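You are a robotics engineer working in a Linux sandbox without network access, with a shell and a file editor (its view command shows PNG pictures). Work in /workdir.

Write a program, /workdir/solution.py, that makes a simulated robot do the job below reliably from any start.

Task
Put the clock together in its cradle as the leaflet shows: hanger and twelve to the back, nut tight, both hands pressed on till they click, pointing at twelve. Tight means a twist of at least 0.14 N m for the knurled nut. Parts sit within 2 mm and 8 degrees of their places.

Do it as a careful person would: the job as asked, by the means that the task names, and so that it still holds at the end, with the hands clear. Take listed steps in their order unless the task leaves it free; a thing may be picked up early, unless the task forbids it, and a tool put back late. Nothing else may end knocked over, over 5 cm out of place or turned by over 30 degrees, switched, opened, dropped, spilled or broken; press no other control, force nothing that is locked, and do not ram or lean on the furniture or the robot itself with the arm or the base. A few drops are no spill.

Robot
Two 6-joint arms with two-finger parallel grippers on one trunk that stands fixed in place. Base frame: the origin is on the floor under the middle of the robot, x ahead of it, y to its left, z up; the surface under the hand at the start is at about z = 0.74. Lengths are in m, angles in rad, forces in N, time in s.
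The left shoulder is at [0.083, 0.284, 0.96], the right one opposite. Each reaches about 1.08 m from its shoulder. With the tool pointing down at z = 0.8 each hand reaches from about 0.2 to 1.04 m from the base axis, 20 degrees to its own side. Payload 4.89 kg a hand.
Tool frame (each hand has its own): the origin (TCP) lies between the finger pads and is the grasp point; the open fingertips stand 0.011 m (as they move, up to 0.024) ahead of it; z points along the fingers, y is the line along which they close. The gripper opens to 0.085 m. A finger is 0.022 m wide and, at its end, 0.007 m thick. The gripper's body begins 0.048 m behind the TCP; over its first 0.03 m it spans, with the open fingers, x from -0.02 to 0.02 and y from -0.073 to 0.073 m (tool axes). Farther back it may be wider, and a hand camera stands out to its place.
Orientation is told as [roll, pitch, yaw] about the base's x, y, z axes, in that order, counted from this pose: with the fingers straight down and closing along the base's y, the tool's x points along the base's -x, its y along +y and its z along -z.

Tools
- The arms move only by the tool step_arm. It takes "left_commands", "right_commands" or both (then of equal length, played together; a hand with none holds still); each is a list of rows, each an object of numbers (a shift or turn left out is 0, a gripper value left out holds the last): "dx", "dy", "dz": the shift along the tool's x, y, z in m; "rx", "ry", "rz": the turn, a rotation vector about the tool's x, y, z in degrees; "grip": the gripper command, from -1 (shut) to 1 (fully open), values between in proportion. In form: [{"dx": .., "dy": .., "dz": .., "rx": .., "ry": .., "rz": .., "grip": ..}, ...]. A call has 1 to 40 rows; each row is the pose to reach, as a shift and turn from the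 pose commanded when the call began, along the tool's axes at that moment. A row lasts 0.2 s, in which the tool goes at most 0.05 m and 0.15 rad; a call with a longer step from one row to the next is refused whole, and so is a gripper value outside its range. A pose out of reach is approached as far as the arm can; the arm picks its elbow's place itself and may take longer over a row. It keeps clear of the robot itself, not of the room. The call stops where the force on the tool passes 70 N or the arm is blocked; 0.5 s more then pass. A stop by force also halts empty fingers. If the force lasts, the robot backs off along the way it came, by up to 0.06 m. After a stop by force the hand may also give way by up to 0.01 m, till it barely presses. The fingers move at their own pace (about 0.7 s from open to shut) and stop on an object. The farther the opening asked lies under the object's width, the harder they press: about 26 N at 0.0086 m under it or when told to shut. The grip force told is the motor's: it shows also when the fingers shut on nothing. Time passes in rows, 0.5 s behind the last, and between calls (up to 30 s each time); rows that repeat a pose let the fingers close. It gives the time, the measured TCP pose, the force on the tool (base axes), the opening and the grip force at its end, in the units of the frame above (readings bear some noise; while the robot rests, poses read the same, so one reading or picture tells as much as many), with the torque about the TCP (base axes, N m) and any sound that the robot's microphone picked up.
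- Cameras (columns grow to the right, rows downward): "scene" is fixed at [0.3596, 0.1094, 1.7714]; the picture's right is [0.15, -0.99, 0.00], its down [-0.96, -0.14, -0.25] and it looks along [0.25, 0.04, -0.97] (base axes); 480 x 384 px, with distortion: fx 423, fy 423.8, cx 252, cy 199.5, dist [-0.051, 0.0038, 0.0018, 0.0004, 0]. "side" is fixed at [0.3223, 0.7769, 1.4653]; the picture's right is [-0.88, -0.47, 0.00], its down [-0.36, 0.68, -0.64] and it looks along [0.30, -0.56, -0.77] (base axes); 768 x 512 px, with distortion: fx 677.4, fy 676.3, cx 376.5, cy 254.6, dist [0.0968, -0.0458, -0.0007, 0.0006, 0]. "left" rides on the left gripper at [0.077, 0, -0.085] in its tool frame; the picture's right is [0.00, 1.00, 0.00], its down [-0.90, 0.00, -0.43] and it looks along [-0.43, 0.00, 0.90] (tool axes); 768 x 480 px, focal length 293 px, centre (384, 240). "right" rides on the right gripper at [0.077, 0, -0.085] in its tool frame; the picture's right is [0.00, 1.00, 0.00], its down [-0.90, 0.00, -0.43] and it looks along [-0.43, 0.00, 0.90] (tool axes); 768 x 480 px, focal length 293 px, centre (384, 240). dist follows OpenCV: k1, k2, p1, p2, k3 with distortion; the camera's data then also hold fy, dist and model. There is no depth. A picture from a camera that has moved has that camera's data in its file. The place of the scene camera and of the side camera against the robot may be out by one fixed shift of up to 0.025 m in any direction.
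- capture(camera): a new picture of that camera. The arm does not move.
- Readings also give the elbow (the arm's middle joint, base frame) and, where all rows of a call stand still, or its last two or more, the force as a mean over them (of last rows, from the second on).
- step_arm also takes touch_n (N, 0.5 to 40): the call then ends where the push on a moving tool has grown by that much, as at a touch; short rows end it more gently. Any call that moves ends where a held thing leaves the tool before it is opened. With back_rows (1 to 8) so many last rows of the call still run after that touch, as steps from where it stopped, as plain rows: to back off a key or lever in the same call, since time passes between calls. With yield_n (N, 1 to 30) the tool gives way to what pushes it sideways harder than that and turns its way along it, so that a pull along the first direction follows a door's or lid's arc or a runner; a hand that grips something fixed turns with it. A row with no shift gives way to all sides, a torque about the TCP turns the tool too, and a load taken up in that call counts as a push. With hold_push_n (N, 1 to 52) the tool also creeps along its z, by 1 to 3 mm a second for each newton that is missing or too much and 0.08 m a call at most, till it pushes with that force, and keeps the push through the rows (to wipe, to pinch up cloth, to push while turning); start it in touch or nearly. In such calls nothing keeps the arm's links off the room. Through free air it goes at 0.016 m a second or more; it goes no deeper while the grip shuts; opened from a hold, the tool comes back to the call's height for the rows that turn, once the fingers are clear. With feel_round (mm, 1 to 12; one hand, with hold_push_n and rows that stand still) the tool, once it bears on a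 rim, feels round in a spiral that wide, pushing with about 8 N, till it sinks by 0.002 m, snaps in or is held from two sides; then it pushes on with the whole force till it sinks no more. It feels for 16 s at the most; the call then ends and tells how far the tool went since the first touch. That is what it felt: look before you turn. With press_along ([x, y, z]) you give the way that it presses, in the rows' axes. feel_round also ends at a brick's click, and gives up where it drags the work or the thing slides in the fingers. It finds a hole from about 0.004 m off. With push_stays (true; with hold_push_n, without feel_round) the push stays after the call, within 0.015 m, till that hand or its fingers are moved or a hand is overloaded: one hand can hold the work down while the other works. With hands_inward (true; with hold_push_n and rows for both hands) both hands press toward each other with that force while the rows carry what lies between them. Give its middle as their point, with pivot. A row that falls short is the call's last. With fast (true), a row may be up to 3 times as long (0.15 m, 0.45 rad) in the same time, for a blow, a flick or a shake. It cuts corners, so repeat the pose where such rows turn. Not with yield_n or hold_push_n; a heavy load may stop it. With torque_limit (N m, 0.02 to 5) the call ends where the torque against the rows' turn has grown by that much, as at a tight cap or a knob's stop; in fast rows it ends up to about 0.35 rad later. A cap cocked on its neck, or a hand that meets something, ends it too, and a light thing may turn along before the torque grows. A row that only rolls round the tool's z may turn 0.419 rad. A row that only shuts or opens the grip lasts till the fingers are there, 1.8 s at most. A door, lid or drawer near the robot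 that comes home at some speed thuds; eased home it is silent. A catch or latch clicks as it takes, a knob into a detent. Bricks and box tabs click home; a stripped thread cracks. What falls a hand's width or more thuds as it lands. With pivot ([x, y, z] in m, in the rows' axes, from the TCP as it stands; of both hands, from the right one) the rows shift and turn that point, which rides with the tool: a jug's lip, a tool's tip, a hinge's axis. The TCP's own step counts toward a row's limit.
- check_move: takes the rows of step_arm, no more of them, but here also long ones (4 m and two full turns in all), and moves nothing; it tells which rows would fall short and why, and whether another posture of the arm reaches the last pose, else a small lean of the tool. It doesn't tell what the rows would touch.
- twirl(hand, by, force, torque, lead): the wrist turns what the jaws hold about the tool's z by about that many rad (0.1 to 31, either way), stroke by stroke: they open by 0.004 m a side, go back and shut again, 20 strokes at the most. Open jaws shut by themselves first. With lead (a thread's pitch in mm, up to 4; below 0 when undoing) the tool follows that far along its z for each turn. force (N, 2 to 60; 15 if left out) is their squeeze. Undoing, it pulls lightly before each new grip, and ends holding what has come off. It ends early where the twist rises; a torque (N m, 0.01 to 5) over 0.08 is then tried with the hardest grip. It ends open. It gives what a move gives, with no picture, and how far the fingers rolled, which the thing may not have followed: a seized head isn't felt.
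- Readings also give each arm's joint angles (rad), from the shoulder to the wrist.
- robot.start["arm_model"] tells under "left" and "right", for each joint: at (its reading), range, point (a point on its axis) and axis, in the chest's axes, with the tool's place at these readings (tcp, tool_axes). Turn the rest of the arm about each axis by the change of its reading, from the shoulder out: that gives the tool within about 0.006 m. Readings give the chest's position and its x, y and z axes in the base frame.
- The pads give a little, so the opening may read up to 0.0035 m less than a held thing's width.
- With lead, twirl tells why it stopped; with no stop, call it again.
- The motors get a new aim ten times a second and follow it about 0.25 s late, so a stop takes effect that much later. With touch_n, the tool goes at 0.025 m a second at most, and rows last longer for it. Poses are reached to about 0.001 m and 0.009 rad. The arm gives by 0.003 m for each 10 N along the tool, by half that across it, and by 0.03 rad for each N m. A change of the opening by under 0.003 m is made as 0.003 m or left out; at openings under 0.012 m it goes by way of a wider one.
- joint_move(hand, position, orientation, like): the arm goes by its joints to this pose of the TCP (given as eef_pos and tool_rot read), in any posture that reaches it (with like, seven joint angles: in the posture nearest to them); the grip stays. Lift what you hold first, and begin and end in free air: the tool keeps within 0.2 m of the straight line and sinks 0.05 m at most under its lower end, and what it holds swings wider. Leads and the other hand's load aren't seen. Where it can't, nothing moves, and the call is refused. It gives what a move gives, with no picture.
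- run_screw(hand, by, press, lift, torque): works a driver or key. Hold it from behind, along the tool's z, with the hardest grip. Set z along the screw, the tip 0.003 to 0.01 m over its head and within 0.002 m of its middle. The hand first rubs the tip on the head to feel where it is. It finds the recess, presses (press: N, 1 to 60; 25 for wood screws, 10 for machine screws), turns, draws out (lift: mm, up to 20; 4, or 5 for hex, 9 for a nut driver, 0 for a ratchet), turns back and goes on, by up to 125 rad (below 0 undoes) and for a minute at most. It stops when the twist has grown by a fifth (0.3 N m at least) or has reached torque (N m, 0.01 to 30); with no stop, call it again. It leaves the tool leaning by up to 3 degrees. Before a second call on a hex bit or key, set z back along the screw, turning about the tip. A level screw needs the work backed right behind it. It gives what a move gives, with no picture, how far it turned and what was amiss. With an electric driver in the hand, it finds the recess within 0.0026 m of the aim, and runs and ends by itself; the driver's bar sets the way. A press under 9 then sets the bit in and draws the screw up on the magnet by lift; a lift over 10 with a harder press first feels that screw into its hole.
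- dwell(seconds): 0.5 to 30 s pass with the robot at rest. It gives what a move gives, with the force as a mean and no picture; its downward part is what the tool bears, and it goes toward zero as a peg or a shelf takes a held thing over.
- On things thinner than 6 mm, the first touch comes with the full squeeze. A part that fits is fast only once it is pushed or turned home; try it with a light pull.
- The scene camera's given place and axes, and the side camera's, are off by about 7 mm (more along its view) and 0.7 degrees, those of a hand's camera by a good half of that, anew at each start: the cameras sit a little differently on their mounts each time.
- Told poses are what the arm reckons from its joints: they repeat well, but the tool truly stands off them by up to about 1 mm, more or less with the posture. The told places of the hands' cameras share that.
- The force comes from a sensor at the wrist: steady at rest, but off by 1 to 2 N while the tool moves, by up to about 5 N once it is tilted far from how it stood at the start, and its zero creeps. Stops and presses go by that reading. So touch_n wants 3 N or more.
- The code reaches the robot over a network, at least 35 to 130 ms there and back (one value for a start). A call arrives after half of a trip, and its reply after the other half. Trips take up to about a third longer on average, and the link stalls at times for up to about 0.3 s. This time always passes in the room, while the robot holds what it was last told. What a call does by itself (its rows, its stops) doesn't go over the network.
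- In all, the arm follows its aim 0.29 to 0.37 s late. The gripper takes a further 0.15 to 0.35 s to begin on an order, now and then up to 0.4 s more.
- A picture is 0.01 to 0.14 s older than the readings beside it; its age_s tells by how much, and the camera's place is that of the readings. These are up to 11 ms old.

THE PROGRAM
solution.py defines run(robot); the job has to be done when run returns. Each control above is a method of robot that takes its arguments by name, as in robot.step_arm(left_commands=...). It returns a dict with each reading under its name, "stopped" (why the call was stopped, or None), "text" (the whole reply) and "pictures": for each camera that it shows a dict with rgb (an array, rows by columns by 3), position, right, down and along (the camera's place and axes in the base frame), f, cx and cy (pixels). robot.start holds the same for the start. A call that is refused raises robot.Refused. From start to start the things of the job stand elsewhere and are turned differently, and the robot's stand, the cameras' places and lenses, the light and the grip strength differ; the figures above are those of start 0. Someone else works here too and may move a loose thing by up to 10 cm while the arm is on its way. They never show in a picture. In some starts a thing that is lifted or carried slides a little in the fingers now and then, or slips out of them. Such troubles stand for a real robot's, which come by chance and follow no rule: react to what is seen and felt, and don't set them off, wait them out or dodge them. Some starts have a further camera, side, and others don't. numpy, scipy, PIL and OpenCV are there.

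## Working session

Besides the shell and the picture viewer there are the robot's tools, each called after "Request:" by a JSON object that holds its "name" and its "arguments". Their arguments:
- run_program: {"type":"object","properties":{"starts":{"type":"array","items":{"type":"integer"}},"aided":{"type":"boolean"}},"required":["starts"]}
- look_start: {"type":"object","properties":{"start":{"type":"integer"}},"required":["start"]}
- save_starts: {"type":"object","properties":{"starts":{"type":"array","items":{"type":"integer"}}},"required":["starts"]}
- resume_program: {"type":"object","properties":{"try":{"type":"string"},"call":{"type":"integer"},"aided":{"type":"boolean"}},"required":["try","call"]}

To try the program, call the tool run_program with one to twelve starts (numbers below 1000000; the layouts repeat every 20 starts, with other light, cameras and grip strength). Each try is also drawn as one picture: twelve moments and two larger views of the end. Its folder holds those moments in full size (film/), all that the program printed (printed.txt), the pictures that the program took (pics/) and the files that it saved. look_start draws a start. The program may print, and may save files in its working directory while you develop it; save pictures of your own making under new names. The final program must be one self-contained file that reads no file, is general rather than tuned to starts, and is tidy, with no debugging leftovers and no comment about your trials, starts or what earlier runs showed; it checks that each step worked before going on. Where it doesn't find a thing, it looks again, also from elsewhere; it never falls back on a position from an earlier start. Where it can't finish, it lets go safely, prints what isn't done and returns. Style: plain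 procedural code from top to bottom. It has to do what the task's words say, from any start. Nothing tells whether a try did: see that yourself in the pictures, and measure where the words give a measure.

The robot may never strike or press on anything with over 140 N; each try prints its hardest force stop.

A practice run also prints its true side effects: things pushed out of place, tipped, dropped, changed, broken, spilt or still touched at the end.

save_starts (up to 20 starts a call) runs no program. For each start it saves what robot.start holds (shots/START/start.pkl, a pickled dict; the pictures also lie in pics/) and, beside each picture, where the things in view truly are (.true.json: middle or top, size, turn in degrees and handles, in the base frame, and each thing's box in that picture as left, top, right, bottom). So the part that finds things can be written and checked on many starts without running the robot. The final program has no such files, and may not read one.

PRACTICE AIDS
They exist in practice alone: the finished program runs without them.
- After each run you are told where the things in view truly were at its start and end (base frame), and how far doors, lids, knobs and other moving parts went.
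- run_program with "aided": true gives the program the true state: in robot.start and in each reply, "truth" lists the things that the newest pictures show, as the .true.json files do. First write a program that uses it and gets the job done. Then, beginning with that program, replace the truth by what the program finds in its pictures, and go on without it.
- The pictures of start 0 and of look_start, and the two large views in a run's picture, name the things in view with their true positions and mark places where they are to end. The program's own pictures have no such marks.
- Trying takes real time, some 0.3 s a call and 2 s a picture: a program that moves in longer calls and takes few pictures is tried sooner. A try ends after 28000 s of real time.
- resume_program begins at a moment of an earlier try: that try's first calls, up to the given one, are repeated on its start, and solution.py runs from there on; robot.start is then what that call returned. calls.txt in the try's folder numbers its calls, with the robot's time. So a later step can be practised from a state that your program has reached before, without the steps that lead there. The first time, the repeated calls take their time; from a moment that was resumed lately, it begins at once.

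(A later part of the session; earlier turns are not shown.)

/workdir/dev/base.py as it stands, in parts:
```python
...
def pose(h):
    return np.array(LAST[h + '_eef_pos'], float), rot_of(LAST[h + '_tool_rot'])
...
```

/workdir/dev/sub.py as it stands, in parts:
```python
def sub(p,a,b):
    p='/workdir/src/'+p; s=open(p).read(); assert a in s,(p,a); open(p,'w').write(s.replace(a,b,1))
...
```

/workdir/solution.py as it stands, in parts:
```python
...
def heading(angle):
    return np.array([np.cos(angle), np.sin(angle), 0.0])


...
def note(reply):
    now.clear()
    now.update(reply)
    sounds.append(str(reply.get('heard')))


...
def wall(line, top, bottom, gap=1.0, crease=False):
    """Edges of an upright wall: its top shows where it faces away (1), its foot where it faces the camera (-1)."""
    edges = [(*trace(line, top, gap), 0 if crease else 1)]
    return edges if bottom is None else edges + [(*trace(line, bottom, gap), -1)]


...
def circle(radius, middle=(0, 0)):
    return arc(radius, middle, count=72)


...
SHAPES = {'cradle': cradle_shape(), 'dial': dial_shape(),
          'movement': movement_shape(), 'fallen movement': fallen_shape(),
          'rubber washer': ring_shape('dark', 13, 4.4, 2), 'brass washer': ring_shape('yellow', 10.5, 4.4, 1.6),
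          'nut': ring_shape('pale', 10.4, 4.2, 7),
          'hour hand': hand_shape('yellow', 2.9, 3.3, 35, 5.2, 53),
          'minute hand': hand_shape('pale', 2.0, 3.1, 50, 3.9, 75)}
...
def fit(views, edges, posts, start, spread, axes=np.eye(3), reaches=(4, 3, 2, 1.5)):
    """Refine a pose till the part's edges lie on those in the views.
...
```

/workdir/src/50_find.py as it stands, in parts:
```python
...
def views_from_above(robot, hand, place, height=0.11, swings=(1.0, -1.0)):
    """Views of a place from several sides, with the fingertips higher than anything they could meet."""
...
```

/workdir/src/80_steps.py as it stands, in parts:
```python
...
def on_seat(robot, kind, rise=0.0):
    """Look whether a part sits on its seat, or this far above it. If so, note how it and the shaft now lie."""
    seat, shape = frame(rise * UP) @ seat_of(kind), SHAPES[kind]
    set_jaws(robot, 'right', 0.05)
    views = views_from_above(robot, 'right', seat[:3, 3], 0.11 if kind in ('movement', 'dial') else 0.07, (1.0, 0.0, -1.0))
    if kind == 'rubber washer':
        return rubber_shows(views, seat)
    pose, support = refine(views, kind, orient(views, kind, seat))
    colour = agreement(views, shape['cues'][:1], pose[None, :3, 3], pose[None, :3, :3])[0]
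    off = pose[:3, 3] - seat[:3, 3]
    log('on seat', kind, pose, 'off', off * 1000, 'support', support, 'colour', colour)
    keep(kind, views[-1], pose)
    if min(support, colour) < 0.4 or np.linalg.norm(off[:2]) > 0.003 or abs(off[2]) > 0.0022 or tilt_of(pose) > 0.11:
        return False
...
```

```bash
cd /workdir && cat src/48_measure.py src/50_find.py src/70_dial.py | grep -v -E '^\s*(log|keep)\('
```

```text
def sightings(views, kind, levels):
    """Poses of a part in these distant views, the likeliest first. On a small part, two views have to agree."""
    seen, reach = [], 0.42 if kind == 'dial' else 0.33
    for number, view in enumerate(views):
        ahead = view['place'] - 0.03 * view['axes'][:, 0]
        for level in levels:
            seen += [(score, number, pose) for score, pose in detect(view, kind, np.r_[ahead[:2], level], reach, 16)]
    ranked = []
    for own, _, pose in seen:
        scores = np.zeros(len(views))
        for score, number, other in seen:
            if np.linalg.norm(other[:3, 3] - pose[:3, 3]) < 0.012:
                scores[number] = max(scores[number], score)
        third, second = np.sort(scores)[-3:-1]
        if (own if kind == 'dial' else second) > 0.5 and own == scores.max():
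            ranked.append((own + second + 0.3 * third, pose))
    return [pose for _, pose in sorted(ranked, key=lambda item: -item[0])]


def agreement(views, cues, places, turns):
    return np.mean([likeness(view, cues, places, turns) for view in views], 0)


def refine(views, kind, pose):
    """Fit a part to close views, lying flat unless it clearly leans. Gives its pose and the share of edges met."""
    shape = SHAPES[kind]
    edges, posts = shape['edges'], shape.get('posts', [])
    spin = 1e-5 if shape.get('round') else 0.1
    flat = frame(pose[:3, 3], turn([0, 0, yaw_of(pose)]))
    flat = fit(views, edges, posts, snap(views, edges, posts, flat, 0.002, 0.002), [0.003] * 3 + [1e-5, 1e-5, spin])
    free = fit(views, edges, posts, snap(views, edges, posts, pose, 0.002, 0.002), [0.003] * 3 + [0.2, 0.2, spin])
    return free if tilt_of(free[0]) > (0.2 if shape.get('round') else 0.05) and free[1] > flat[1] + 0.04 else flat


def orient(views, kind, pose):
    """Turn a pose so that its x axis points to the dial's twelve, a hand's tip or the movement's hanger."""
    shape = SHAPES[kind]
    if 'marks' in shape:
        turns = pose[:3, :3] @ leanings(np.arange(0, 360, 0.5))
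        scores = agreement(views, shape['marks'], np.tile(pose[:3, 3], (len(turns), 1)), turns)
        return frame(pose[:3, 3], turns[scores.argmax()])
    if 'hanger' in shape:
        poses = [pose @ frame(np.zeros(3), quarter) for quarter in leanings(range(0, 360, 90))]
        return max(poses, key=lambda at: fit(views, shape['hanger'], [], at, [1e-4] * 6, reaches=(1.5,))[1])
    return pose


def upside_down(views, kind, pose):
    """Whether a clock hand's blade shows level with the top of its hub, instead of with its foot."""
    if 'overturned' not in SHAPES[kind]:
        return False
    right, wrong = (fit(views, SHAPES[kind][side], [], pose, [0.003] * 3 + [0.1] * 3)[1] for side in ('edges', 'overturned'))
    return wrong > right + 0.02


def fit_fallen(views, middle):
    """Fit the movement about its middle, standing on a side or resting on its pin, whichever way it may point."""
    edges = SHAPES['fallen movement']['edges']
    fits = []
    for axes in (turn(np.radians([0, tilt, yaw])) for tilt in (90, 131) for yaw in range(0, 360, 12)):
        start = snap(views, edges, SHAFT, frame(middle + 0.008 * axes[:, 2], axes), 0.0081, 0.0081, 0.0016)
        fits.append(fit(views, edges, SHAFT, start, [0.003] * 3 + [0.05, 0.05, 0.1]))
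    return max(fits, key=lambda found: found[1])


def rubber_shows(views, seat):
    """On the black movement, the rubber washer shows only as a darker line: its rim on the side of the camera."""
    middles = seat[:3, 3] + np.array([(x, y, -3) for x in range(-4, 5) for y in range(-4, 5)]) * 0.0004
    depths = []
    for view in views:
        toward = camera(view)[0] - seat[:3, 3]
        ways = np.array([heading(np.arctan2(toward[1], toward[0]) + angle) for angle in np.linspace(-1.4, 1.4, 40)])
        inner, rim, outer = (sample(channel(view, 'dark'), project(view, middles[:, None] + radius * ways))
                             for radius in (0.0115, 0.013, 0.0145))
        depths.append(rim - np.maximum(inner, outer))
    return np.median(np.hstack(depths), axis=1).max() > 0.08


def measure(views, kind, middle, reach):
    """The pose of a part within reach of middle, from close views from different sides, or None."""
    cues = SHAPES[kind]['cues']
    best, merit = None, 0.35
    for view in views:
        for _, pose in detect(view, kind, middle, reach, 6)[:2]:
            ray = unit(pose[:3, 3] - camera(view)[0])
            places = pose[:3, 3] + np.arange(-0.024, 0.0241, 0.001)[:, None] * ray
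            scores = agreement(views, cues, places, np.tile(pose[:3, :3], (len(places), 1, 1)))
            if scores.max() < 0.3:
                continue
            if kind == 'fallen movement':
                pose, support = fit_fallen(views, pose[:3, 3])
            else:
                pose = frame(places[scores.argmax()], pose[:3, :3])
                pose, support = refine(views, kind, orient(views, kind, pose) if kind == 'dial' else pose)
            worth = support * max(0, agreement(views, cues, pose[None, :3, 3], pose[None, :3, :3])[0]) ** 0.5
            if worth > merit:
                best, merit = pose, worth
    return orient(views, kind, best) if kind == 'movement' and best is not None else best


SURVEY_SPOTS = ((0.46, -0.2), (0.46, -0.45), (0.62, -0.45), (0.62, -0.2), (0.62, 0.05), (0.56, 0.27), (0.42, 0.3),
                (0.46, 0.05))
SURVEY_HEIGHT = 1.05
LOW, HIGH = 0.752, 0.824        # levels of things on the table or board, and on the cradle or dial
ON_POSTS = 0.757                # where top faces lie at first, except for these:
LEVELS = {'cradle': 0.804, 'dial': 0.821, 'nut': 0.751, 'fallen movement': 0.766}
CALIBRATION_VIEWS = [((0, 0, 0.12), 0, 0), ((0.03, 0.06, 0.13), 60, 0), ((0, 0, 0.045), 120, 0),
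                     ((0, 0, 0.075), 80, 28), ((0, 0, 0.075), 80, -28), ((0, 0, 0.075), 0, -28),
                     ((0, 0, 0.075), 0, 28), ((0, 0, 0.045), 0, 0), ((0.03, -0.06, 0.13), -60, 0),
                     ((0, 0, 0.045), -110, 0)]      # the target in the tool's axes, yaw, pitch


def survey(robot, offset=0.0):
    """Views of the whole table from high up."""
    park(robot, 'left')
    views = []
    for x, y in SURVEY_SPOTS:
        pose = tool_pose([x + offset, y - offset, SURVEY_HEIGHT], 8 * offset)
        travel(robot, 'right', within_reach('right', pose), SURVEY_HEIGHT)
        views.append(look(robot, 'right'))
    return views


def possible(kind, pose):
    """Whether a part can lie at this pose: not in another's place, in the air, or on the leaflet behind the cradle."""
    apart = {name: np.linalg.norm(pose[:2, 3] - other[:2, 3])
             for name, other in world.items() if not name.endswith((kind, 'board'))}
    if 'cradle' in apart:
        behind, aside = pose[:2, 3] - world['cradle'][:2, 3]
        if behind > 0.13 and abs(aside) < 0.28:
            return False
    if pose[2, 3] > 0.79:
        return kind in ('cradle', 'dial') or any(apart.get(name, 1.0) < 0.095 for name in ('cradle', 'dial', 'rest'))
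    return all(distance > (0.052 if name == 'movement' else 0.014) or world[name][2, 3] > 0.79
               for name, distance in apart.items())


def find_parts(robot):
    """Note roughly where the parts lie."""
    views = survey(robot)
    set_balance('right', views)
    for kind in ('cradle', *STEPS):
        poses = [pose for pose in sightings(views, kind, [LEVELS.get(kind, ON_POSTS)]) if possible(kind, pose)]
        if poses:
            world[kind] = poses[0]
    on_board = [world[kind][:3, 3] for kind in (*WASHERS, *HANDS) if kind in world]
    if on_board:
        world['board'] = frame(np.mean(on_board, 0))


def places_to_look(robot, kind):
    """Where a part may be: where it was last seen, wherever new surveys show its like, or on the clock."""
    if kind in world:
        yield world[kind][:3, 3]
    for offset in (0.05, -0.05):
        poses = sightings(survey(robot, offset), kind, {LEVELS.get(kind, ON_POSTS), 0.745, HIGH})
        places = []
        for pose in poses:
            if possible(kind, pose) and all(np.linalg.norm(pose[:2, 3] - place[:2]) > 0.05 for place in places):
                places.append(pose[:3, 3])
        yield from places[:3]
        if offset > 0 and 'cradle' in world:
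            yield np.r_[world['cradle'][:2, 3], HIGH]


def nearer_hand(kind, place):
    """The right arm does the work, except on the dial's rest and where only the left one gets."""
    far = bearing('right', place)[1] > max(0.86, bearing('left', place)[1])
    return 'left' if kind == 'dial' or (kind.endswith('movement') and far) else 'right'


def views_from_above(robot, hand, place, height=0.11, swings=(1.0, -1.0)):
    """Views of a place from several sides, with the fingertips higher than anything they could meet."""
    park(robot, 'left' if hand == 'right' else 'right')
    spot = np.r_[place[:2], max(place[2] + height, 0.885)]
    views = []
    for yaw in sorted(swings, reverse=bool(aim[hand][5] > 0)):
        travel(robot, hand, within_reach(hand, tool_pose(spot, yaw)))
        views.append(look(robot, hand))
    return views


def locate(robot, kind, hand=None, swings=(1.0, -1.0)):
    """Find a part and measure its pose from close by. Gives the views that show it."""
    for place in places_to_look(robot, kind):
        for _ in range(3):
            views = views_from_above(robot, hand or nearer_hand(kind, place), place, swings=swings)
            poses = (measure(views, kind, np.r_[place[:2], level], 0.125) for level in (place[2], LOW, HIGH))
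            pose = next((pose for pose in poses if pose is not None and possible(kind, pose)), None)
            if pose is None:
                break
            if np.linalg.norm(pose[:2, 3] - place[:2]) < 0.025:
                world[kind] = pose
                return views
            place = pose[:3, 3]
    world.pop(kind, None)
    raise Trouble(f'the {kind} was not found')


def calibrate_camera(robot, hand, kind):
    """Measure the mount of a hand's camera on the rubber washer or on the dial's dots."""
    for _ in range(3):
        mount[hand] = np.zeros(6)
        locate(robot, kind, hand, swings=(0.0,))
        views = []
        for target, yaw, pitch in CALIBRATION_VIEWS:
            pose = tool_pose(world[kind][:3, 3], np.radians(yaw), np.radians(pitch))
            pose[:3] -= tool_axes(pose) @ target
            move(robot, hand, pose)
            views.append(look(robot, hand))
        if kind == 'dial':
            edges, middles = wall(circle(2.7), 0, None, 0.5, True), [0.08 * heading(np.pi / 6 * h) for h in range(1, 12, 2)]
        else:
            edges, middles = SHAPES[kind]['edges'], [np.zeros(3)]
        if calibrate(hand, views, edges, placed(world[kind], np.array(middles))):
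            return
    raise Trouble(f'the {hand} camera could not be calibrated')


PINCH_RADIUS = 0.08             # of the TCP from the dial's middle
DIAL_LEAD = 0.075               # tightening the nut turns the dial back by about this much
LEVEL_POSTURE = [0.5, 0.2, 0.0, 1.9, 0.53, -1.57]       # tool level, wrist above it
DOWN_POSTURE = [0.13, 0.09, 0.0, 1.71, 1.8, 1.57, 0.13]
SWAP_PLACE = [0.58, -0.1, 1.16]                         # free air in which the wrist can turn over


def level_pose(dial, way, skew, side):
    """The level tool heading this way, with the dial's rim between its fingers."""
    place = dial[:3, 3] - 0.0027 * UP - PINCH_RADIUS * heading(way - skew)
    return tool_pose(place, way - side * np.pi / 2, 0.0, side * np.pi / 2)


def swap_pose(side):
    return tool_pose(SWAP_PLACE, 0.6 - side * np.pi / 2, 0.0, side * np.pi / 2)


def room_round(pose, obstacles):
    """The least gap between the level tool and these upright posts, each given as place and radius."""
    body = [((0, 0, -back), 0.045 if back < 0.16 else 0.06) for back in np.arange(0.06, 0.27, 0.02)]
    body.append((CAMERA_PLACE, 0.04))
    places = pose[:3] + np.array([point for point, _ in body]) @ tool_axes(pose).T
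    radii = np.array([radius for _, radius in body])
    return min(np.min(np.linalg.norm(places[:, :2] - place[:2], axis=1) - radii) - radius for place, radius in obstacles)


def ease_of(pose):
    """How far the level tool is from where the right arm cramps or comes near the trunk."""
    way = tool_axes(pose)[:, 2]
    wrist = pose[:3] - WRIST * way
    ahead, distance = bearing('right', wrist)
    bend = wrap(np.arctan2(way[1], way[0]) - ahead)
    return min(wrist[0] - 0.25, 0.86 - distance, 0.15 * (1.25 - abs(bend - 0.13)))


def plan_pinch(start, end):
    """The roomiest way to pinch the dial's rim so that it can be taken from start to end."""
    spin = wrap(yaw_of(end) - yaw_of(start))
    cradle, rest = (end[:3, 3], 0.05), (world['rest'][:3, 3], 0.05)
    loose = [(world[kind][:3, 3], 0.0) for kind in ('brass washer', 'nut', *HANDS) if kind in world]
    plans = []
    for side in (1, -1):
        for way in np.radians(np.arange(-30, 91, 5)):
            for skew in np.radians(np.arange(-40, 41, 10)):
                take, leave = level_pose(start, way, skew, side), level_pose(end, way + spin, skew, side)
                poses = [backed(take, 0.045), *np.linspace(take, leave, 5), backed(leave, 0.045)]
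                room = min(min(room_round(pose, [cradle]) for pose in poses), min(ease_of(pose) for pose in poses),
                           min(room_round(pose, [rest] + loose) for pose in poses[-2:]))
                plans.append((min(room, 0.04) + 0.1 * room - 0.015 * abs(skew) + 0.002 * side, room, take))
    _, room, take = max(plans, key=lambda plan: plan[0])
    if room < -0.01 or start[2, 3] < 0.8:
        raise Trouble('there is no room to pinch the dial')
    return take


def turn_wrist(robot, goal, posture):
    """Bring the right arm into another posture. If no way is found to the goal, try one near it."""
    for rise in (0.0, 0.03, -0.03, 0.06, -0.06):
        pose = raised(goal, rise)
        try:
            note(robot.joint_move(hand='right', position=pose[:3].tolist(), orientation=pose[3:].tolist(), like=posture))
        except robot.Refused:
            continue
        aim['right'] = pose
        aim['right'] = read_pose('right')
        return
    raise Trouble('the wrist cannot be turned over')


def watch_from(robot, place):
    """Put the left camera straight above a place, with its gripper out of the right one's way."""
    pose = tool_pose(place + 0.2 * UP, bearing('left', place)[0] + 1.5, 0.4445)
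    pose[:3] -= tool_axes(pose) @ (CAMERA_PLACE + mount['left'][:3])
    travel(robot, 'left', pose)


def watch_dial(robot, expected):
    """The dial's pose as the left camera sees it."""
    view, edges = look(robot, 'left'), SHAPES['dial']['edges']
    pose, support = fit([view], edges, [], snap([view], edges, [], expected, 0.006, 0.002), [0.003] * 3 + [0.05] * 3)
    if support < 0.55:
        pose = measure([view], 'dial', expected[:3, 3], 0.1)
    if pose is None:
        raise Trouble('the dial is out of sight')
    return pose


def check_pinch(robot):
    """Note how the dial sits in the right hand. Gives its pose."""
    if not holding('right', 'dial'):
        raise Trouble('the dial has slipped out')
    dial = watch_dial(robot, tool_frame('right') @ carried['right'][1])
    carried['right'] = 'dial', np.linalg.inv(tool_frame('right')) @ dial
    return dial


def pinch_dial(robot, end):
    """Take the dial by its rim with the right tool level."""
    locate(robot, 'dial')
    dial = world['dial']
    world.setdefault('rest', dial)
    take = plan_pinch(dial, end)
    side = np.sign(take[3])
    watch_from(robot, dial[:3, 3])
    go(robot, 'right', tool_pose(SWAP_PLACE))
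    turn_wrist(robot, swap_pose(side), LEVEL_POSTURE + [-side * 1.57])
    set_jaws(robot, 'right', 0.024)
    go(robot, 'right', raised(backed(take, 0.045), 0.17), raised(backed(take, 0.045), 0.06))
    for goal in (backed(take, 0.045), take):
        if np.linalg.norm(watch_dial(robot, dial)[:2, 3] - dial[:2, 3]) > 0.004:
            raise Trouble('the dial has been moved')
        if approach(robot, 'right', goal, touch=5.0, step=0.005):
            raise Trouble('something is in the way of the dial\'s rim')
    if not shut_on(robot, 'right', 'dial'):
        raise Trouble('the dial could not be gripped')
    carried['right'] = 'dial', np.linalg.inv(tool_frame('right')) @ dial
    world['dial'] = check_pinch(robot)


def carry_dial(robot):
    """The right hand takes the dial to the shaft, guided by the left camera."""
    place = world['movement'][:3, 3]
    views = views_from_above(robot, 'left', place)
    watch_from(robot, seat_of('dial')[:3, 3])
    shaft, support = refine(views + [look(robot, 'left')], 'movement', world['movement'])
    if support < 0.35:
        raise Trouble('the left camera does not find the shaft')
    end = frame(shaft[:3, 3] + SEATS['dial'] * UP, turn([0, 0, yaw_of(shaft) + DIAL_LEAD]))
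    pinch_dial(robot, end)
    watch_from(robot, end[:3, 3])
    go(robot, 'right', raised(aim['right'], 0.045), step=0.01)
    for _ in range(3):
        for gap in (0.042, 0.034, 0.034, 0.018, 0.018, -0.002):
            goal = raised(pose_of(end @ np.linalg.inv(carried['right'][1]), aim['right'][5]), gap)
            if gap > PIN_TOP:
                touched = not move(robot, 'right', goal, step=0.02)
            else:
                touched = approach(robot, 'right', goal, touch=3.5)
            dial = check_pinch(robot)
            if touched:
                break
        if dial[2, 3] < end[2, 3] + 0.003:
            world['dial'] = seat_of('dial')
            release(robot, 'right')
            return turn_tool_down(robot)
        go(robot, 'right', raised(aim['right'], end[2, 3] + 0.042 - dial[2, 3]), step=0.01)
    raise Trouble('the dial does not go down to its seat')


def turn_tool_down(robot):
    park(robot, 'left')
    move(robot, 'right', raised(aim['right'], 0.99 - aim['right'][2]), swap_pose(np.sign(aim['right'][3])))
    turn_wrist(robot, tool_pose(SWAP_PLACE), DOWN_POSTURE)
```

```bash
cd /workdir && cat > dev/e.py <<'E'
from sub import *
sub('48_measure.py', """    right, wrong = (fit(views, SHAPES[kind][side], [], pose, [0.003] * 3 + [0.1] * 3)[1] for side in ('edges', 'overturned'))
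""", """    spread = [0.003] * 3 + [0.1] * 3
    right, wrong = (fit(views, SHAPES[kind][side], [], pose, spread)[1] for side in ('edges', 'overturned'))
""")
sub('50_find.py', """            edges, middles = wall(circle(2.7), 0, None, 0.5, True), [0.08 * heading(np.pi / 6 * h) for h in range(1, 12, 2)]
""", """            edges = wall(circle(2.7), 0, None, 0.5, True)
            middles = [0.08 * heading(np.pi / 6 * hour) for hour in range(1, 12, 2)]
""")
sub('70_dial.py', """    return min(np.min(np.linalg.norm(places[:, :2] - place[:2], axis=1) - radii) - radius for place, radius in obstacles)
""", """    return min(np.min(np.linalg.norm(places[:, :2] - place[:2], axis=1) - radii) - radius
               for place, radius in obstacles)
""")
sub('70_dial.py', """            note(robot.joint_move(hand='right', position=pose[:3].tolist(), orientation=pose[3:].tolist(), like=posture))
""", """            note(robot.joint_move(hand='right', position=pose[:3].tolist(), orientation=pose[3:].tolist(),
                                  like=posture))
""")
sub('80_steps.py', """    views = views_from_above(robot, 'right', seat[:3, 3], 0.11 if kind in ('movement', 'dial') else 0.07, (1.0, 0.0, -1.0))
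""", """    height = 0.11 if kind in ('movement', 'dial') else 0.07
    views = views_from_above(robot, 'right', seat[:3, 3], height, (1.0, 0.0, -1.0))
""")
E
python3 dev/e.py; python3 dev/final.py; cp solution.py dev/final_v2.py; python3 -m pyflakes solution.py 2>&1 | head; df -h /workdir | tail -1
```

```text
final 1538 lines; long: []
python3.13: No module named pyflakes
/dev/vda        252G   15G   67G  19% /
```

Request:
{"name": "run_program", "arguments": {"starts": [212,213,214,215,216,217,218,219,300,301,302,303]}}

```text
start 212: the program ran to its end; ended at 805 s after 352 calls; force stops 0; side effects: none; picture: runs/067_start212/film.png
truly, at the start (base frame, m): clock movement middle [0.575, 0.113, 0.763], turned 31.0 degrees; rubber washer middle [0.503, -0.13, 0.756], turned -82.0 degrees; poured clock face middle [0.604, 0.343, 0.818], turned -89.0 degrees; brass washer middle [0.511, -0.184, 0.756], turned -82.0 degrees; knurled nut middle [0.611, -0.322, 0.744], turned 140.0 degrees; hour hand middle [0.614, -0.14, 0.758], turned -82.0 degrees; minute hand middle [0.633, -0.198, 0.758], turned -82.0 degrees; dial rest middle [0.604, 0.343, 0.777], turned -117.0 degrees; clock parts board middle [0.578, -0.175, 0.747], turned -82.0 degrees
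truly, at the end (base frame, m): clock movement middle [0.696, 0.12, 0.825], turned -92.0 degrees; rubber washer middle [0.685, 0.12, 0.819], turned 163.0 degrees; poured clock face middle [0.685, 0.121, 0.823], turned -92.0 degrees; brass washer middle [0.685, 0.121, 0.827], turned -122.0 degrees; knurled nut middle [0.685, 0.12, 0.831], turned 99.0 degrees; hour hand middle [0.704, 0.12, 0.839], turned -91.0 degrees; minute hand middle [0.715, 0.119, 0.846], turned -92.0 degrees
The clock is put together.

start 213: the program ran to its end; ended at 733 s after 338 calls; force stops 0; side effects: none; picture: runs/067_start213/film.png
truly, at the start (base frame, m): clock movement middle [0.831, -0.236, 0.763], turned 60.0 degrees; rubber washer middle [0.547, -0.22, 0.756], turned -86.0 degrees; poured clock face middle [0.756, 0.149, 0.818], turned -75.0 degrees; brass washer middle [0.551, -0.275, 0.756], turned -86.0 degrees; knurled nut middle [0.621, -0.443, 0.744], turned -113.0 degrees; hour hand middle [0.657, -0.237, 0.758], turned -86.0 degrees; minute hand middle [0.672, -0.296, 0.758], turned -86.0 degrees; clock parts board middle [0.619, -0.27, 0.747], turned -86.0 degrees; dial rest middle [0.756, 0.149, 0.777], turned -103.0 degrees
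truly, at the end (base frame, m): clock movement middle [0.746, -0.03, 0.825], turned -89.0 degrees; rubber washer middle [0.736, -0.03, 0.819], turned -115.0 degrees; poured clock face middle [0.736, -0.03, 0.823], turned -88.0 degrees; brass washer middle [0.736, -0.03, 0.827], turned -107.0 degrees; knurled nut middle [0.735, -0.03, 0.831], turned -150.0 degrees; hour hand middle [0.754, -0.03, 0.839], turned -89.0 degrees; minute hand middle [0.765, -0.029, 0.846], turned -89.0 degrees
The clock is put together.

start 214: the program ran to its end; ended at 759 s after 337 calls; force stops 0; side effects: none; picture: runs/067_start214/film.png
truly, at the start (base frame, m): clock movement middle [0.853, -0.009, 0.763], turned -58.0 degrees; rubber washer middle [0.644, -0.165, 0.756], turned -96.0 degrees; poured clock face middle [0.732, 0.29, 0.818], turned -92.0 degrees; brass washer middle [0.638, -0.22, 0.756], turned -96.0 degrees; knurled nut middle [0.711, -0.388, 0.744], turned -8.0 degrees; hour hand middle [0.749, -0.202, 0.758], turned -96.0 degrees; minute hand middle [0.754, -0.262, 0.758], turned -96.0 degrees; clock parts board middle [0.706, -0.227, 0.747], turned -96.0 degrees; dial rest middle [0.732, 0.29, 0.777], turned -120.0 degrees
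truly, at the end (base frame, m): clock movement middle [0.796, 0.069, 0.825], turned -91.0 degrees; rubber washer middle [0.785, 0.07, 0.819], turned -130.0 degrees; poured clock face middle [0.786, 0.069, 0.823], turned -92.0 degrees; brass washer middle [0.785, 0.069, 0.827], turned -128.0 degrees; knurled nut middle [0.785, 0.07, 0.831], turned -41.0 degrees; hour hand middle [0.804, 0.069, 0.839], turned -92.0 degrees; minute hand middle [0.815, 0.069, 0.846], turned -91.0 degrees
The clock is put together.

start 215: the program ran to its end; ended at 829 s after 378 calls; force stops 0; side effects: none; picture: runs/067_start215/film.png
truly, at the start (base frame, m): clock movement middle [0.743, 0.03, 0.763], turned -95.0 degrees; rubber washer middle [0.557, -0.087, 0.756], turned -101.0 degrees; poured clock face middle [0.606, 0.312, 0.818], turned -41.0 degrees; brass washer middle [0.547, -0.141, 0.756], turned -101.0 degrees; knurled nut middle [0.622, -0.355, 0.744], turned 87.0 degrees; hour hand middle [0.659, -0.133, 0.758], turned -101.0 degrees; minute hand middle [0.658, -0.194, 0.758], turned -101.0 degrees; dial rest middle [0.606, 0.312, 0.777], turned -69.0 degrees; clock parts board middle [0.613, -0.154, 0.747], turned -101.0 degrees
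truly, at the end (base frame, m): clock movement middle [0.696, 0.12, 0.825], turned -88.0 degrees; rubber washer middle [0.685, 0.12, 0.819], turned -130.0 degrees; poured clock face middle [0.685, 0.12, 0.823], turned -88.0 degrees; brass washer middle [0.685, 0.12, 0.827], turned -135.0 degrees; knurled nut middle [0.685, 0.12, 0.831], turned 47.0 degrees; hour hand middle [0.704, 0.12, 0.838], turned -90.0 degrees; minute hand middle [0.714, 0.12, 0.845], turned -90.0 degrees
The hour hand did not sit right.
The minute hand did not sit right.
The clock is put together.

start 216: the program ran to its end; ended at 751 s after 339 calls; force stops 0; side effects: none; picture: runs/067_start216/film.png
truly, at the start (base frame, m): clock movement middle [0.742, 0.191, 0.763], turned -98.0 degrees; rubber washer middle [0.704, -0.089, 0.756], turned -114.0 degrees; poured clock face middle [0.604, 0.272, 0.818], turned -75.0 degrees; brass washer middle [0.682, -0.139, 0.756], turned -114.0 degrees; knurled nut middle [0.524, -0.41, 0.744], turned 149.0 degrees; hour hand middle [0.793, -0.156, 0.758], turned -114.0 degrees; minute hand middle [0.779, -0.215, 0.758], turned -114.0 degrees; dial rest middle [0.604, 0.272, 0.777], turned -103.0 degrees; clock parts board middle [0.744, -0.167, 0.747], turned -114.0 degrees
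truly, at the end (base frame, m): clock movement middle [0.697, 0.07, 0.825], turned -90.0 degrees; poured clock face middle [0.685, 0.07, 0.823], turned -88.0 degrees; brass washer middle [0.685, 0.07, 0.827], turned -142.0 degrees; knurled nut middle [0.686, 0.07, 0.831], turned 115.0 degrees; hour hand middle [0.704, 0.07, 0.839], turned -90.0 degrees; minute hand middle [0.715, 0.071, 0.846], turned -89.0 degrees
The clock is put together.

start 217: the program ran to its end; ended at 791 s after 356 calls; force stops 0; side effects: none; picture: runs/067_start217/film.png
truly, at the start (base frame, m): clock movement middle [0.626, 0.181, 0.763], turned -91.0 degrees; rubber washer middle [0.609, -0.179, 0.756], turned -71.0 degrees; poured clock face middle [0.715, 0.297, 0.818], turned -52.0 degrees; brass washer middle [0.626, -0.231, 0.756], turned -71.0 degrees; knurled nut middle [0.711, -0.382, 0.744], turned 91.0 degrees; hour hand middle [0.719, -0.168, 0.758], turned -71.0 degrees; minute hand middle [0.749, -0.221, 0.758], turned -71.0 degrees; dial rest middle [0.715, 0.297, 0.777], turned -80.0 degrees; clock parts board middle [0.691, -0.209, 0.747], turned -71.0 degrees
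truly, at the end (base frame, m): clock movement middle [0.746, 0.07, 0.825], turned -92.0 degrees; rubber washer middle [0.735, 0.07, 0.819], turned -107.0 degrees; poured clock face middle [0.735, 0.069, 0.823], turned -91.0 degrees; brass washer middle [0.735, 0.07, 0.827], turned -109.0 degrees; knurled nut middle [0.735, 0.07, 0.831], turned 57.0 degrees; hour hand middle [0.754, 0.07, 0.839], turned -90.0 degrees; minute hand middle [0.765, 0.069, 0.846], turned -92.0 degrees
The hour hand did not sit right.
The clock is put together.

start 218: the program ran to its end; ended at 755 s after 336 calls; force stops 0; side effects: none; picture: runs/067_start218/film.png
truly, at the start (base frame, m): clock movement middle [0.521, 0.013, 0.763], turned 139.0 degrees; rubber washer middle [0.598, -0.135, 0.756], turned -99.0 degrees; poured clock face middle [0.527, 0.448, 0.818], turned -98.0 degrees; brass washer middle [0.59, -0.19, 0.756], turned -99.0 degrees; knurled nut middle [0.409, -0.175, 0.744], turned 81.0 degrees; hour hand middle [0.701, -0.178, 0.758], turned -99.0 degrees; minute hand middle [0.703, -0.239, 0.758], turned -99.0 degrees; clock parts board middle [0.657, -0.201, 0.747], turned -99.0 degrees; dial rest middle [0.527, 0.448, 0.777], turned -126.0 degrees; leaflet middle [0.817, 0.215, 0.873], turned -110.0 degrees
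truly, at the end (base frame, m): clock movement middle [0.646, 0.17, 0.825], turned -92.0 degrees; rubber washer middle [0.635, 0.17, 0.819], turned -141.0 degrees; poured clock face middle [0.635, 0.17, 0.823], turned -93.0 degrees; brass washer middle [0.635, 0.171, 0.827], turned -140.0 degrees; knurled nut middle [0.635, 0.17, 0.831], turned 28.0 degrees; hour hand middle [0.654, 0.17, 0.839], turned -92.0 degrees; minute hand middle [0.665, 0.17, 0.846], turned -90.0 degrees; dial rest middle [0.527, 0.448, 0.777], turned -126.0 degrees
The clock is put together.

start 219: the program ran to its end; ended at 745 s after 338 calls; force stops 0; side effects: none; picture: runs/067_start219/film.png
truly, at the start (base frame, m): clock movement middle [0.71, 0.079, 0.763], turned -64.0 degrees; rubber washer middle [0.548, -0.071, 0.756], turned -73.0 degrees; poured clock face middle [0.638, 0.34, 0.818], turned -39.0 degrees; brass washer middle [0.564, -0.124, 0.756], turned -73.0 degrees; knurled nut middle [0.576, -0.283, 0.744], turned -136.0 degrees; hour hand middle [0.659, -0.063, 0.758], turned -73.0 degrees; minute hand middle [0.687, -0.117, 0.758], turned -73.0 degrees; dial rest middle [0.638, 0.34, 0.777], turned -67.0 degrees; clock parts board middle [0.629, -0.103, 0.747], turned -73.0 degrees
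truly, at the end (base frame, m): clock movement middle [0.696, 0.17, 0.825], turned -90.0 degrees; rubber washer middle [0.685, 0.17, 0.819], turned -112.0 degrees; poured clock face middle [0.685, 0.171, 0.823], turned -88.0 degrees; brass washer middle [0.685, 0.17, 0.827], turned -105.0 degrees; knurled nut middle [0.685, 0.17, 0.831], turned 175.0 degrees; hour hand middle [0.704, 0.17, 0.839], turned -90.0 degrees; minute hand middle [0.715, 0.17, 0.846], turned -90.0 degrees
The clock is put together.

start 300: the program ran to its end; ended at 866 s after 382 calls; force stops 0; side effects: none; picture: runs/067_start300/film.png
truly, at the start (base frame, m): clock movement middle [0.551, 0.167, 0.763], turned -178.0 degrees; rubber washer middle [0.535, -0.165, 0.756], turned -67.0 degrees; poured clock face middle [0.574, 0.388, 0.818], turned -44.0 degrees; brass washer middle [0.556, -0.215, 0.756], turned -67.0 degrees; knurled nut middle [0.595, -0.194, 0.752], turned -148.0 degrees; hour hand middle [0.645, -0.146, 0.758], turned -67.0 degrees; minute hand middle [0.678, -0.197, 0.758], turned -67.0 degrees; dial rest middle [0.574, 0.388, 0.777], turned -72.0 degrees; clock parts board middle [0.619, -0.189, 0.747], turned -67.0 degrees; leaflet middle [0.905, 0.298, 0.873], turned -100.0 degrees
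truly, at the end (base frame, m): clock movement middle [0.696, 0.17, 0.825], turned -92.0 degrees; rubber washer middle [0.685, 0.17, 0.819], turned -128.0 degrees; poured clock face middle [0.685, 0.169, 0.823], turned -93.0 degrees; brass washer middle [0.685, 0.17, 0.827], turned -113.0 degrees; knurled nut middle [0.685, 0.17, 0.831], turned 162.0 degrees; hour hand middle [0.704, 0.17, 0.839], turned -91.0 degrees; minute hand middle [0.715, 0.17, 0.846], turned -91.0 degrees; dial rest middle [0.574, 0.388, 0.777], turned -72.0 degrees
With the movement: the movement is not seen in the fingers.
With the movement: the right arm stopped: stopped in row 17 (right hand): the held thing left the tool; the commanded pose is now the measured one.
The clock is put together.

start 301: the program ran to its end; ended at 931 s after 413 calls; force stops 0; side effects: none; picture: runs/067_start301/film.png
truly, at the start (base frame, m): clock movement middle [0.603, 0.015, 0.763], turned 23.0 degrees; rubber washer middle [0.492, -0.085, 0.756], turned -95.0 degrees; poured clock face middle [0.53, 0.257, 0.818], turned -86.0 degrees; brass washer middle [0.488, -0.14, 0.756], turned -95.0 degrees; knurled nut middle [0.425, -0.277, 0.744], turned -167.0 degrees; hour hand middle [0.598, -0.119, 0.758], turned -95.0 degrees; minute hand middle [0.604, -0.18, 0.758], turned -95.0 degrees; dial rest middle [0.53, 0.257, 0.777], turned -114.0 degrees; clock parts board middle [0.555, -0.146, 0.747], turned -95.0 degrees; leaflet middle [0.847, 0.188, 0.873], turned -103.0 degrees
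truly, at the end (base frame, m): clock movement middle [0.647, 0.12, 0.825], turned -90.0 degrees; rubber washer middle [0.636, 0.12, 0.819], turned -137.0 degrees; poured clock face middle [0.636, 0.12, 0.823], turned -91.0 degrees; brass washer middle [0.636, 0.12, 0.827], turned -141.0 degrees; knurled nut middle [0.636, 0.12, 0.831], turned 148.0 degrees; hour hand middle [0.654, 0.119, 0.839], turned -92.0 degrees; minute hand middle [0.665, 0.12, 0.846], turned -91.0 degrees
With the movement: the movement has slid in the fingers.
With the movement: the right arm stopped: stopped in row 4 (right hand): the held thing left the tool; the commanded pose is now the measured one.
The clock is put together.

start 302: the program ran to its end; ended at 756 s after 330 calls; force stops 0; side effects: none; picture: runs/067_start302/film.png
truly, at the start (base frame, m): clock movement middle [0.531, 0.123, 0.763], turned -18.0 degrees; rubber washer middle [0.593, -0.028, 0.756], turned -120.0 degrees; poured clock face middle [0.645, 0.463, 0.818], turned -63.0 degrees; brass washer middle [0.565, -0.076, 0.756], turned -120.0 degrees; knurled nut middle [0.59, -0.277, 0.744], turned -137.0 degrees; hour hand middle [0.674, -0.104, 0.758], turned -120.0 degrees; minute hand middle [0.653, -0.162, 0.758], turned -120.0 degrees; clock parts board middle [0.624, -0.11, 0.747], turned -120.0 degrees; dial rest middle [0.645, 0.463, 0.777], turned -91.0 degrees; leaflet middle [0.928, 0.201, 0.873], turned -103.0 degrees
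truly, at the end (base frame, m): clock movement middle [0.647, 0.17, 0.825], turned -89.0 degrees; rubber washer middle [0.636, 0.17, 0.819], turned -163.0 degrees; poured clock face middle [0.635, 0.171, 0.823], turned -90.0 degrees; brass washer middle [0.635, 0.17, 0.827], turned -164.0 degrees; knurled nut middle [0.636, 0.17, 0.831], turned 175.0 degrees; hour hand middle [0.654, 0.17, 0.839], turned -89.0 degrees; minute hand middle [0.665, 0.171, 0.846], turned -89.0 degrees; dial rest middle [0.645, 0.463, 0.777], turned -91.0 degrees
The clock is put together.

start 303: the program ran to its end; ended at 781 s after 356 calls; force stops 0; side effects: none; picture: runs/067_start303/film.png
truly, at the start (base frame, m): clock movement middle [0.697, -0.079, 0.763], turned 176.0 degrees; rubber washer middle [0.699, -0.209, 0.756], turned -90.0 degrees; poured clock face middle [0.694, 0.279, 0.818], turned -91.0 degrees; brass washer middle [0.699, -0.264, 0.756], turned -90.0 degrees; knurled nut middle [0.637, -0.281, 0.744], turned -119.0 degrees; hour hand middle [0.808, -0.234, 0.758], turned -90.0 degrees; minute hand middle [0.818, -0.294, 0.758], turned -90.0 degrees; dial rest middle [0.694, 0.279, 0.777], turned -119.0 degrees; clock parts board middle [0.767, -0.264, 0.747], turned -90.0 degrees
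truly, at the end (base frame, m): clock movement middle [0.746, 0.07, 0.825], turned -88.0 degrees; rubber washer middle [0.735, 0.07, 0.819], turned -111.0 degrees; poured clock face middle [0.735, 0.07, 0.823], turned -87.0 degrees; brass washer middle [0.735, 0.07, 0.827], turned -113.0 degrees; knurled nut middle [0.735, 0.07, 0.831], turned -155.0 degrees; hour hand middle [0.753, 0.071, 0.839], turned -86.0 degrees; minute hand middle [0.764, 0.069, 0.846], turned -91.0 degrees
The minute hand did not sit right.
The clock is put together.
```

View /workdir/runs/067_start216/film.png

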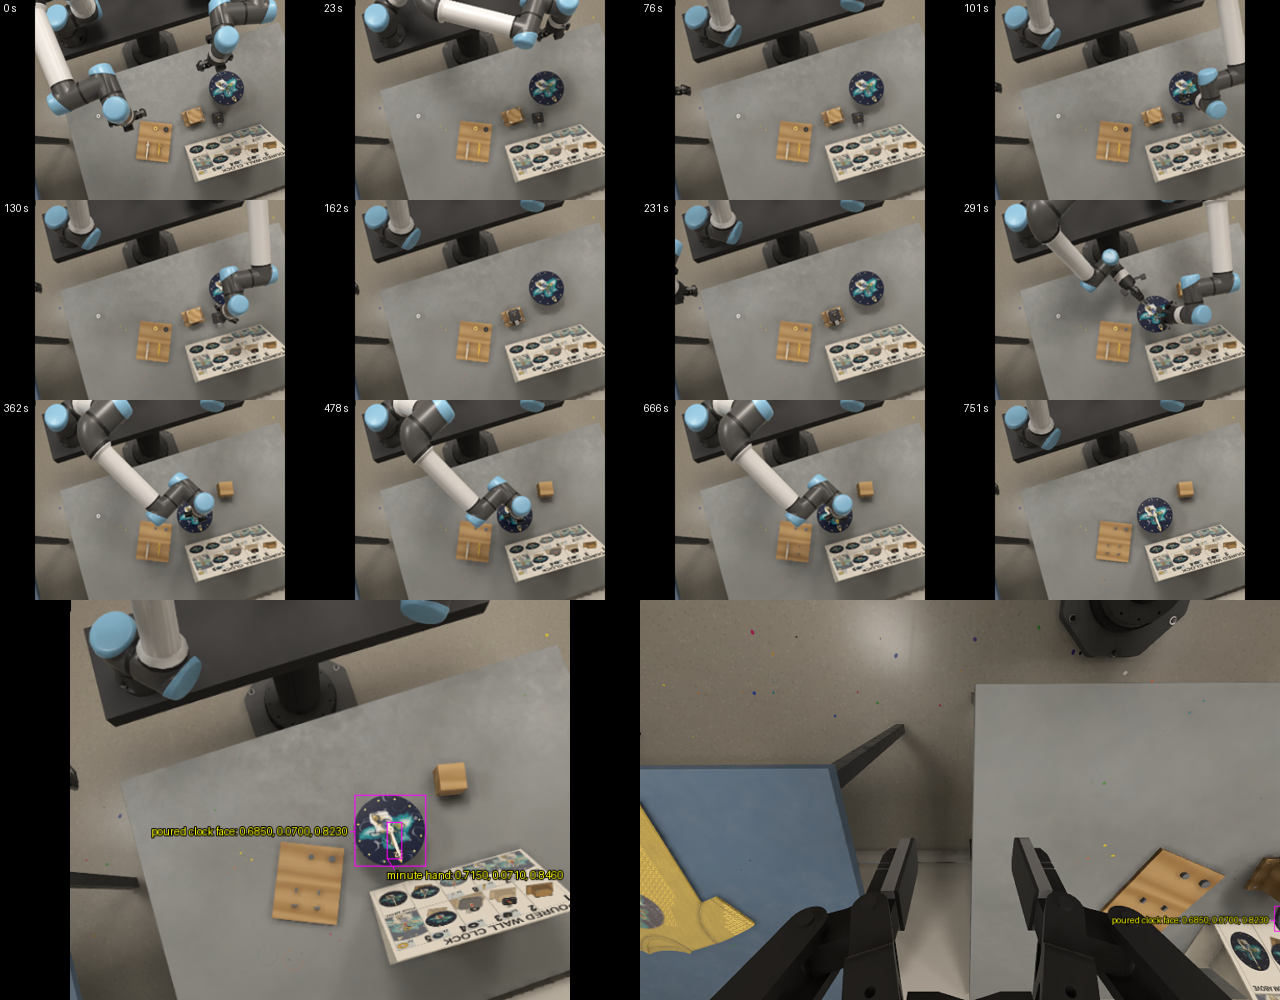

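View /workdir/runs/067_start301/film.png

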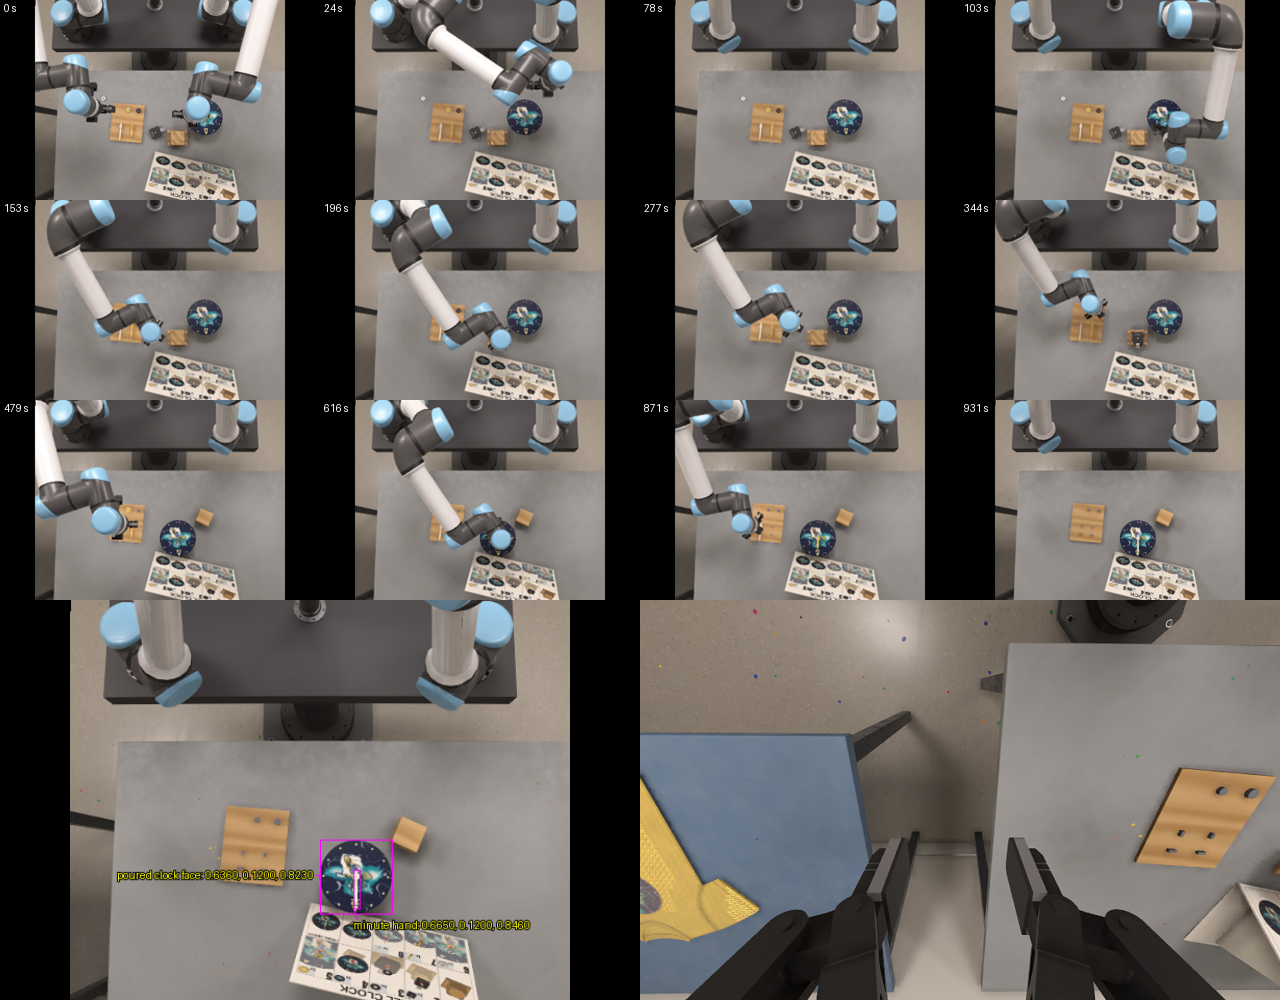

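```bash
cd /workdir; ls runs/067_start301/pics | wc -l; ls runs/067_start301/pics | sed -n 55,110p | tr '\n' ' '; sed -n 60,125p runs/067_start301/calls.txt | tr '\n' ';'
```

```text
284
060_left.json 060_left.png 063_left.json 063_left.png 065_left.json 065_left.png 068_left.json 068_left.png 070_left.json 070_left.png 073_left.json 073_left.png 075_left.json 075_left.png 077_left.json 077_left.png 080_left.json 080_left.png 086_right.json 086_right.png 089_right.json 089_right.png 091_right.json 091_right.png 094_right.json 094_right.png 100_right.json 100_right.png 104_right.json 104_right.png 106_right.json 106_right.png 108_right.json 108_right.png 111_right.json 111_right.png 113_right.json 113_right.png 115_right.json 115_right.png 122_right.json 122_right.png 124_right.json 124_right.png 127_right.json 127_right.png 130_right.json 130_right.png 140_right.json 140_right.png 143_right.json 143_right.png 145_right.json 145_right.png 147_right.json 147_right.png 60 104.9 s step_arm;61 105.1 s capture;62 107.9 s step_arm;63 108.0 s capture;64 110.7 s step_arm;65 110.8 s capture;66 114.4 s step_arm;67 119.0 s step_arm;68 123.8 s step_arm;69 124.8 s step_arm;70 124.9 s capture;71 129.1 s step_arm;72 129.3 s capture;73 131.9 s step_arm;74 132.1 s capture;75 136.3 s step_arm;76 136.4 s capture;77 138.6 s step_arm;78 143.4 s step_arm;79 145.0 s step_arm;80 148.8 s step_arm;81 148.9 s capture;82 150.6 s step_arm;83 152.8 s step_arm;84 152.9 s capture;85 157.1 s step_arm;86 157.2 s capture;87 159.5 s step_arm;88 159.7 s capture;89 163.8 s step_arm;90 164.0 s capture;91 166.7 s step_arm;92 166.9 s capture;93 171.1 s step_arm;94 171.2 s capture;95 173.0 s step_arm;96 177.8 s step_arm;97 181.0 s step_arm;98 184.8 s step_arm;99 184.9 s capture;100 188.0 s step_arm;101 188.2 s capture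;102 189.6 s step_arm;103 191.4 s step_arm;104 191.5 s capture;105 196.4 s step_arm;106 196.6 s capture;107 198.4 s dwell;108 203.2 s step_arm;109 206.6 s step_arm;110 208.0 s step_arm;111 210.0 s step_arm;112 211.8 s step_arm;113 213.3 s step_arm;114 217.7 s step_arm;115 217.8 s capture;116 220.7 s step_arm;117 220.8 s capture;118 223.6 s step_arm;119 223.8 s capture;120 226.3 s step_arm;121 226.4 s capture;122 230.6 s step_arm;123 230.8 s capture;124 233.6 s step_arm;125 233.7 s capture;
```

```bash
cd /workdir && rm -rf runs/067_start*/pics; cmp solution.py dev/final_v2.py && echo same
```

```text
same
```

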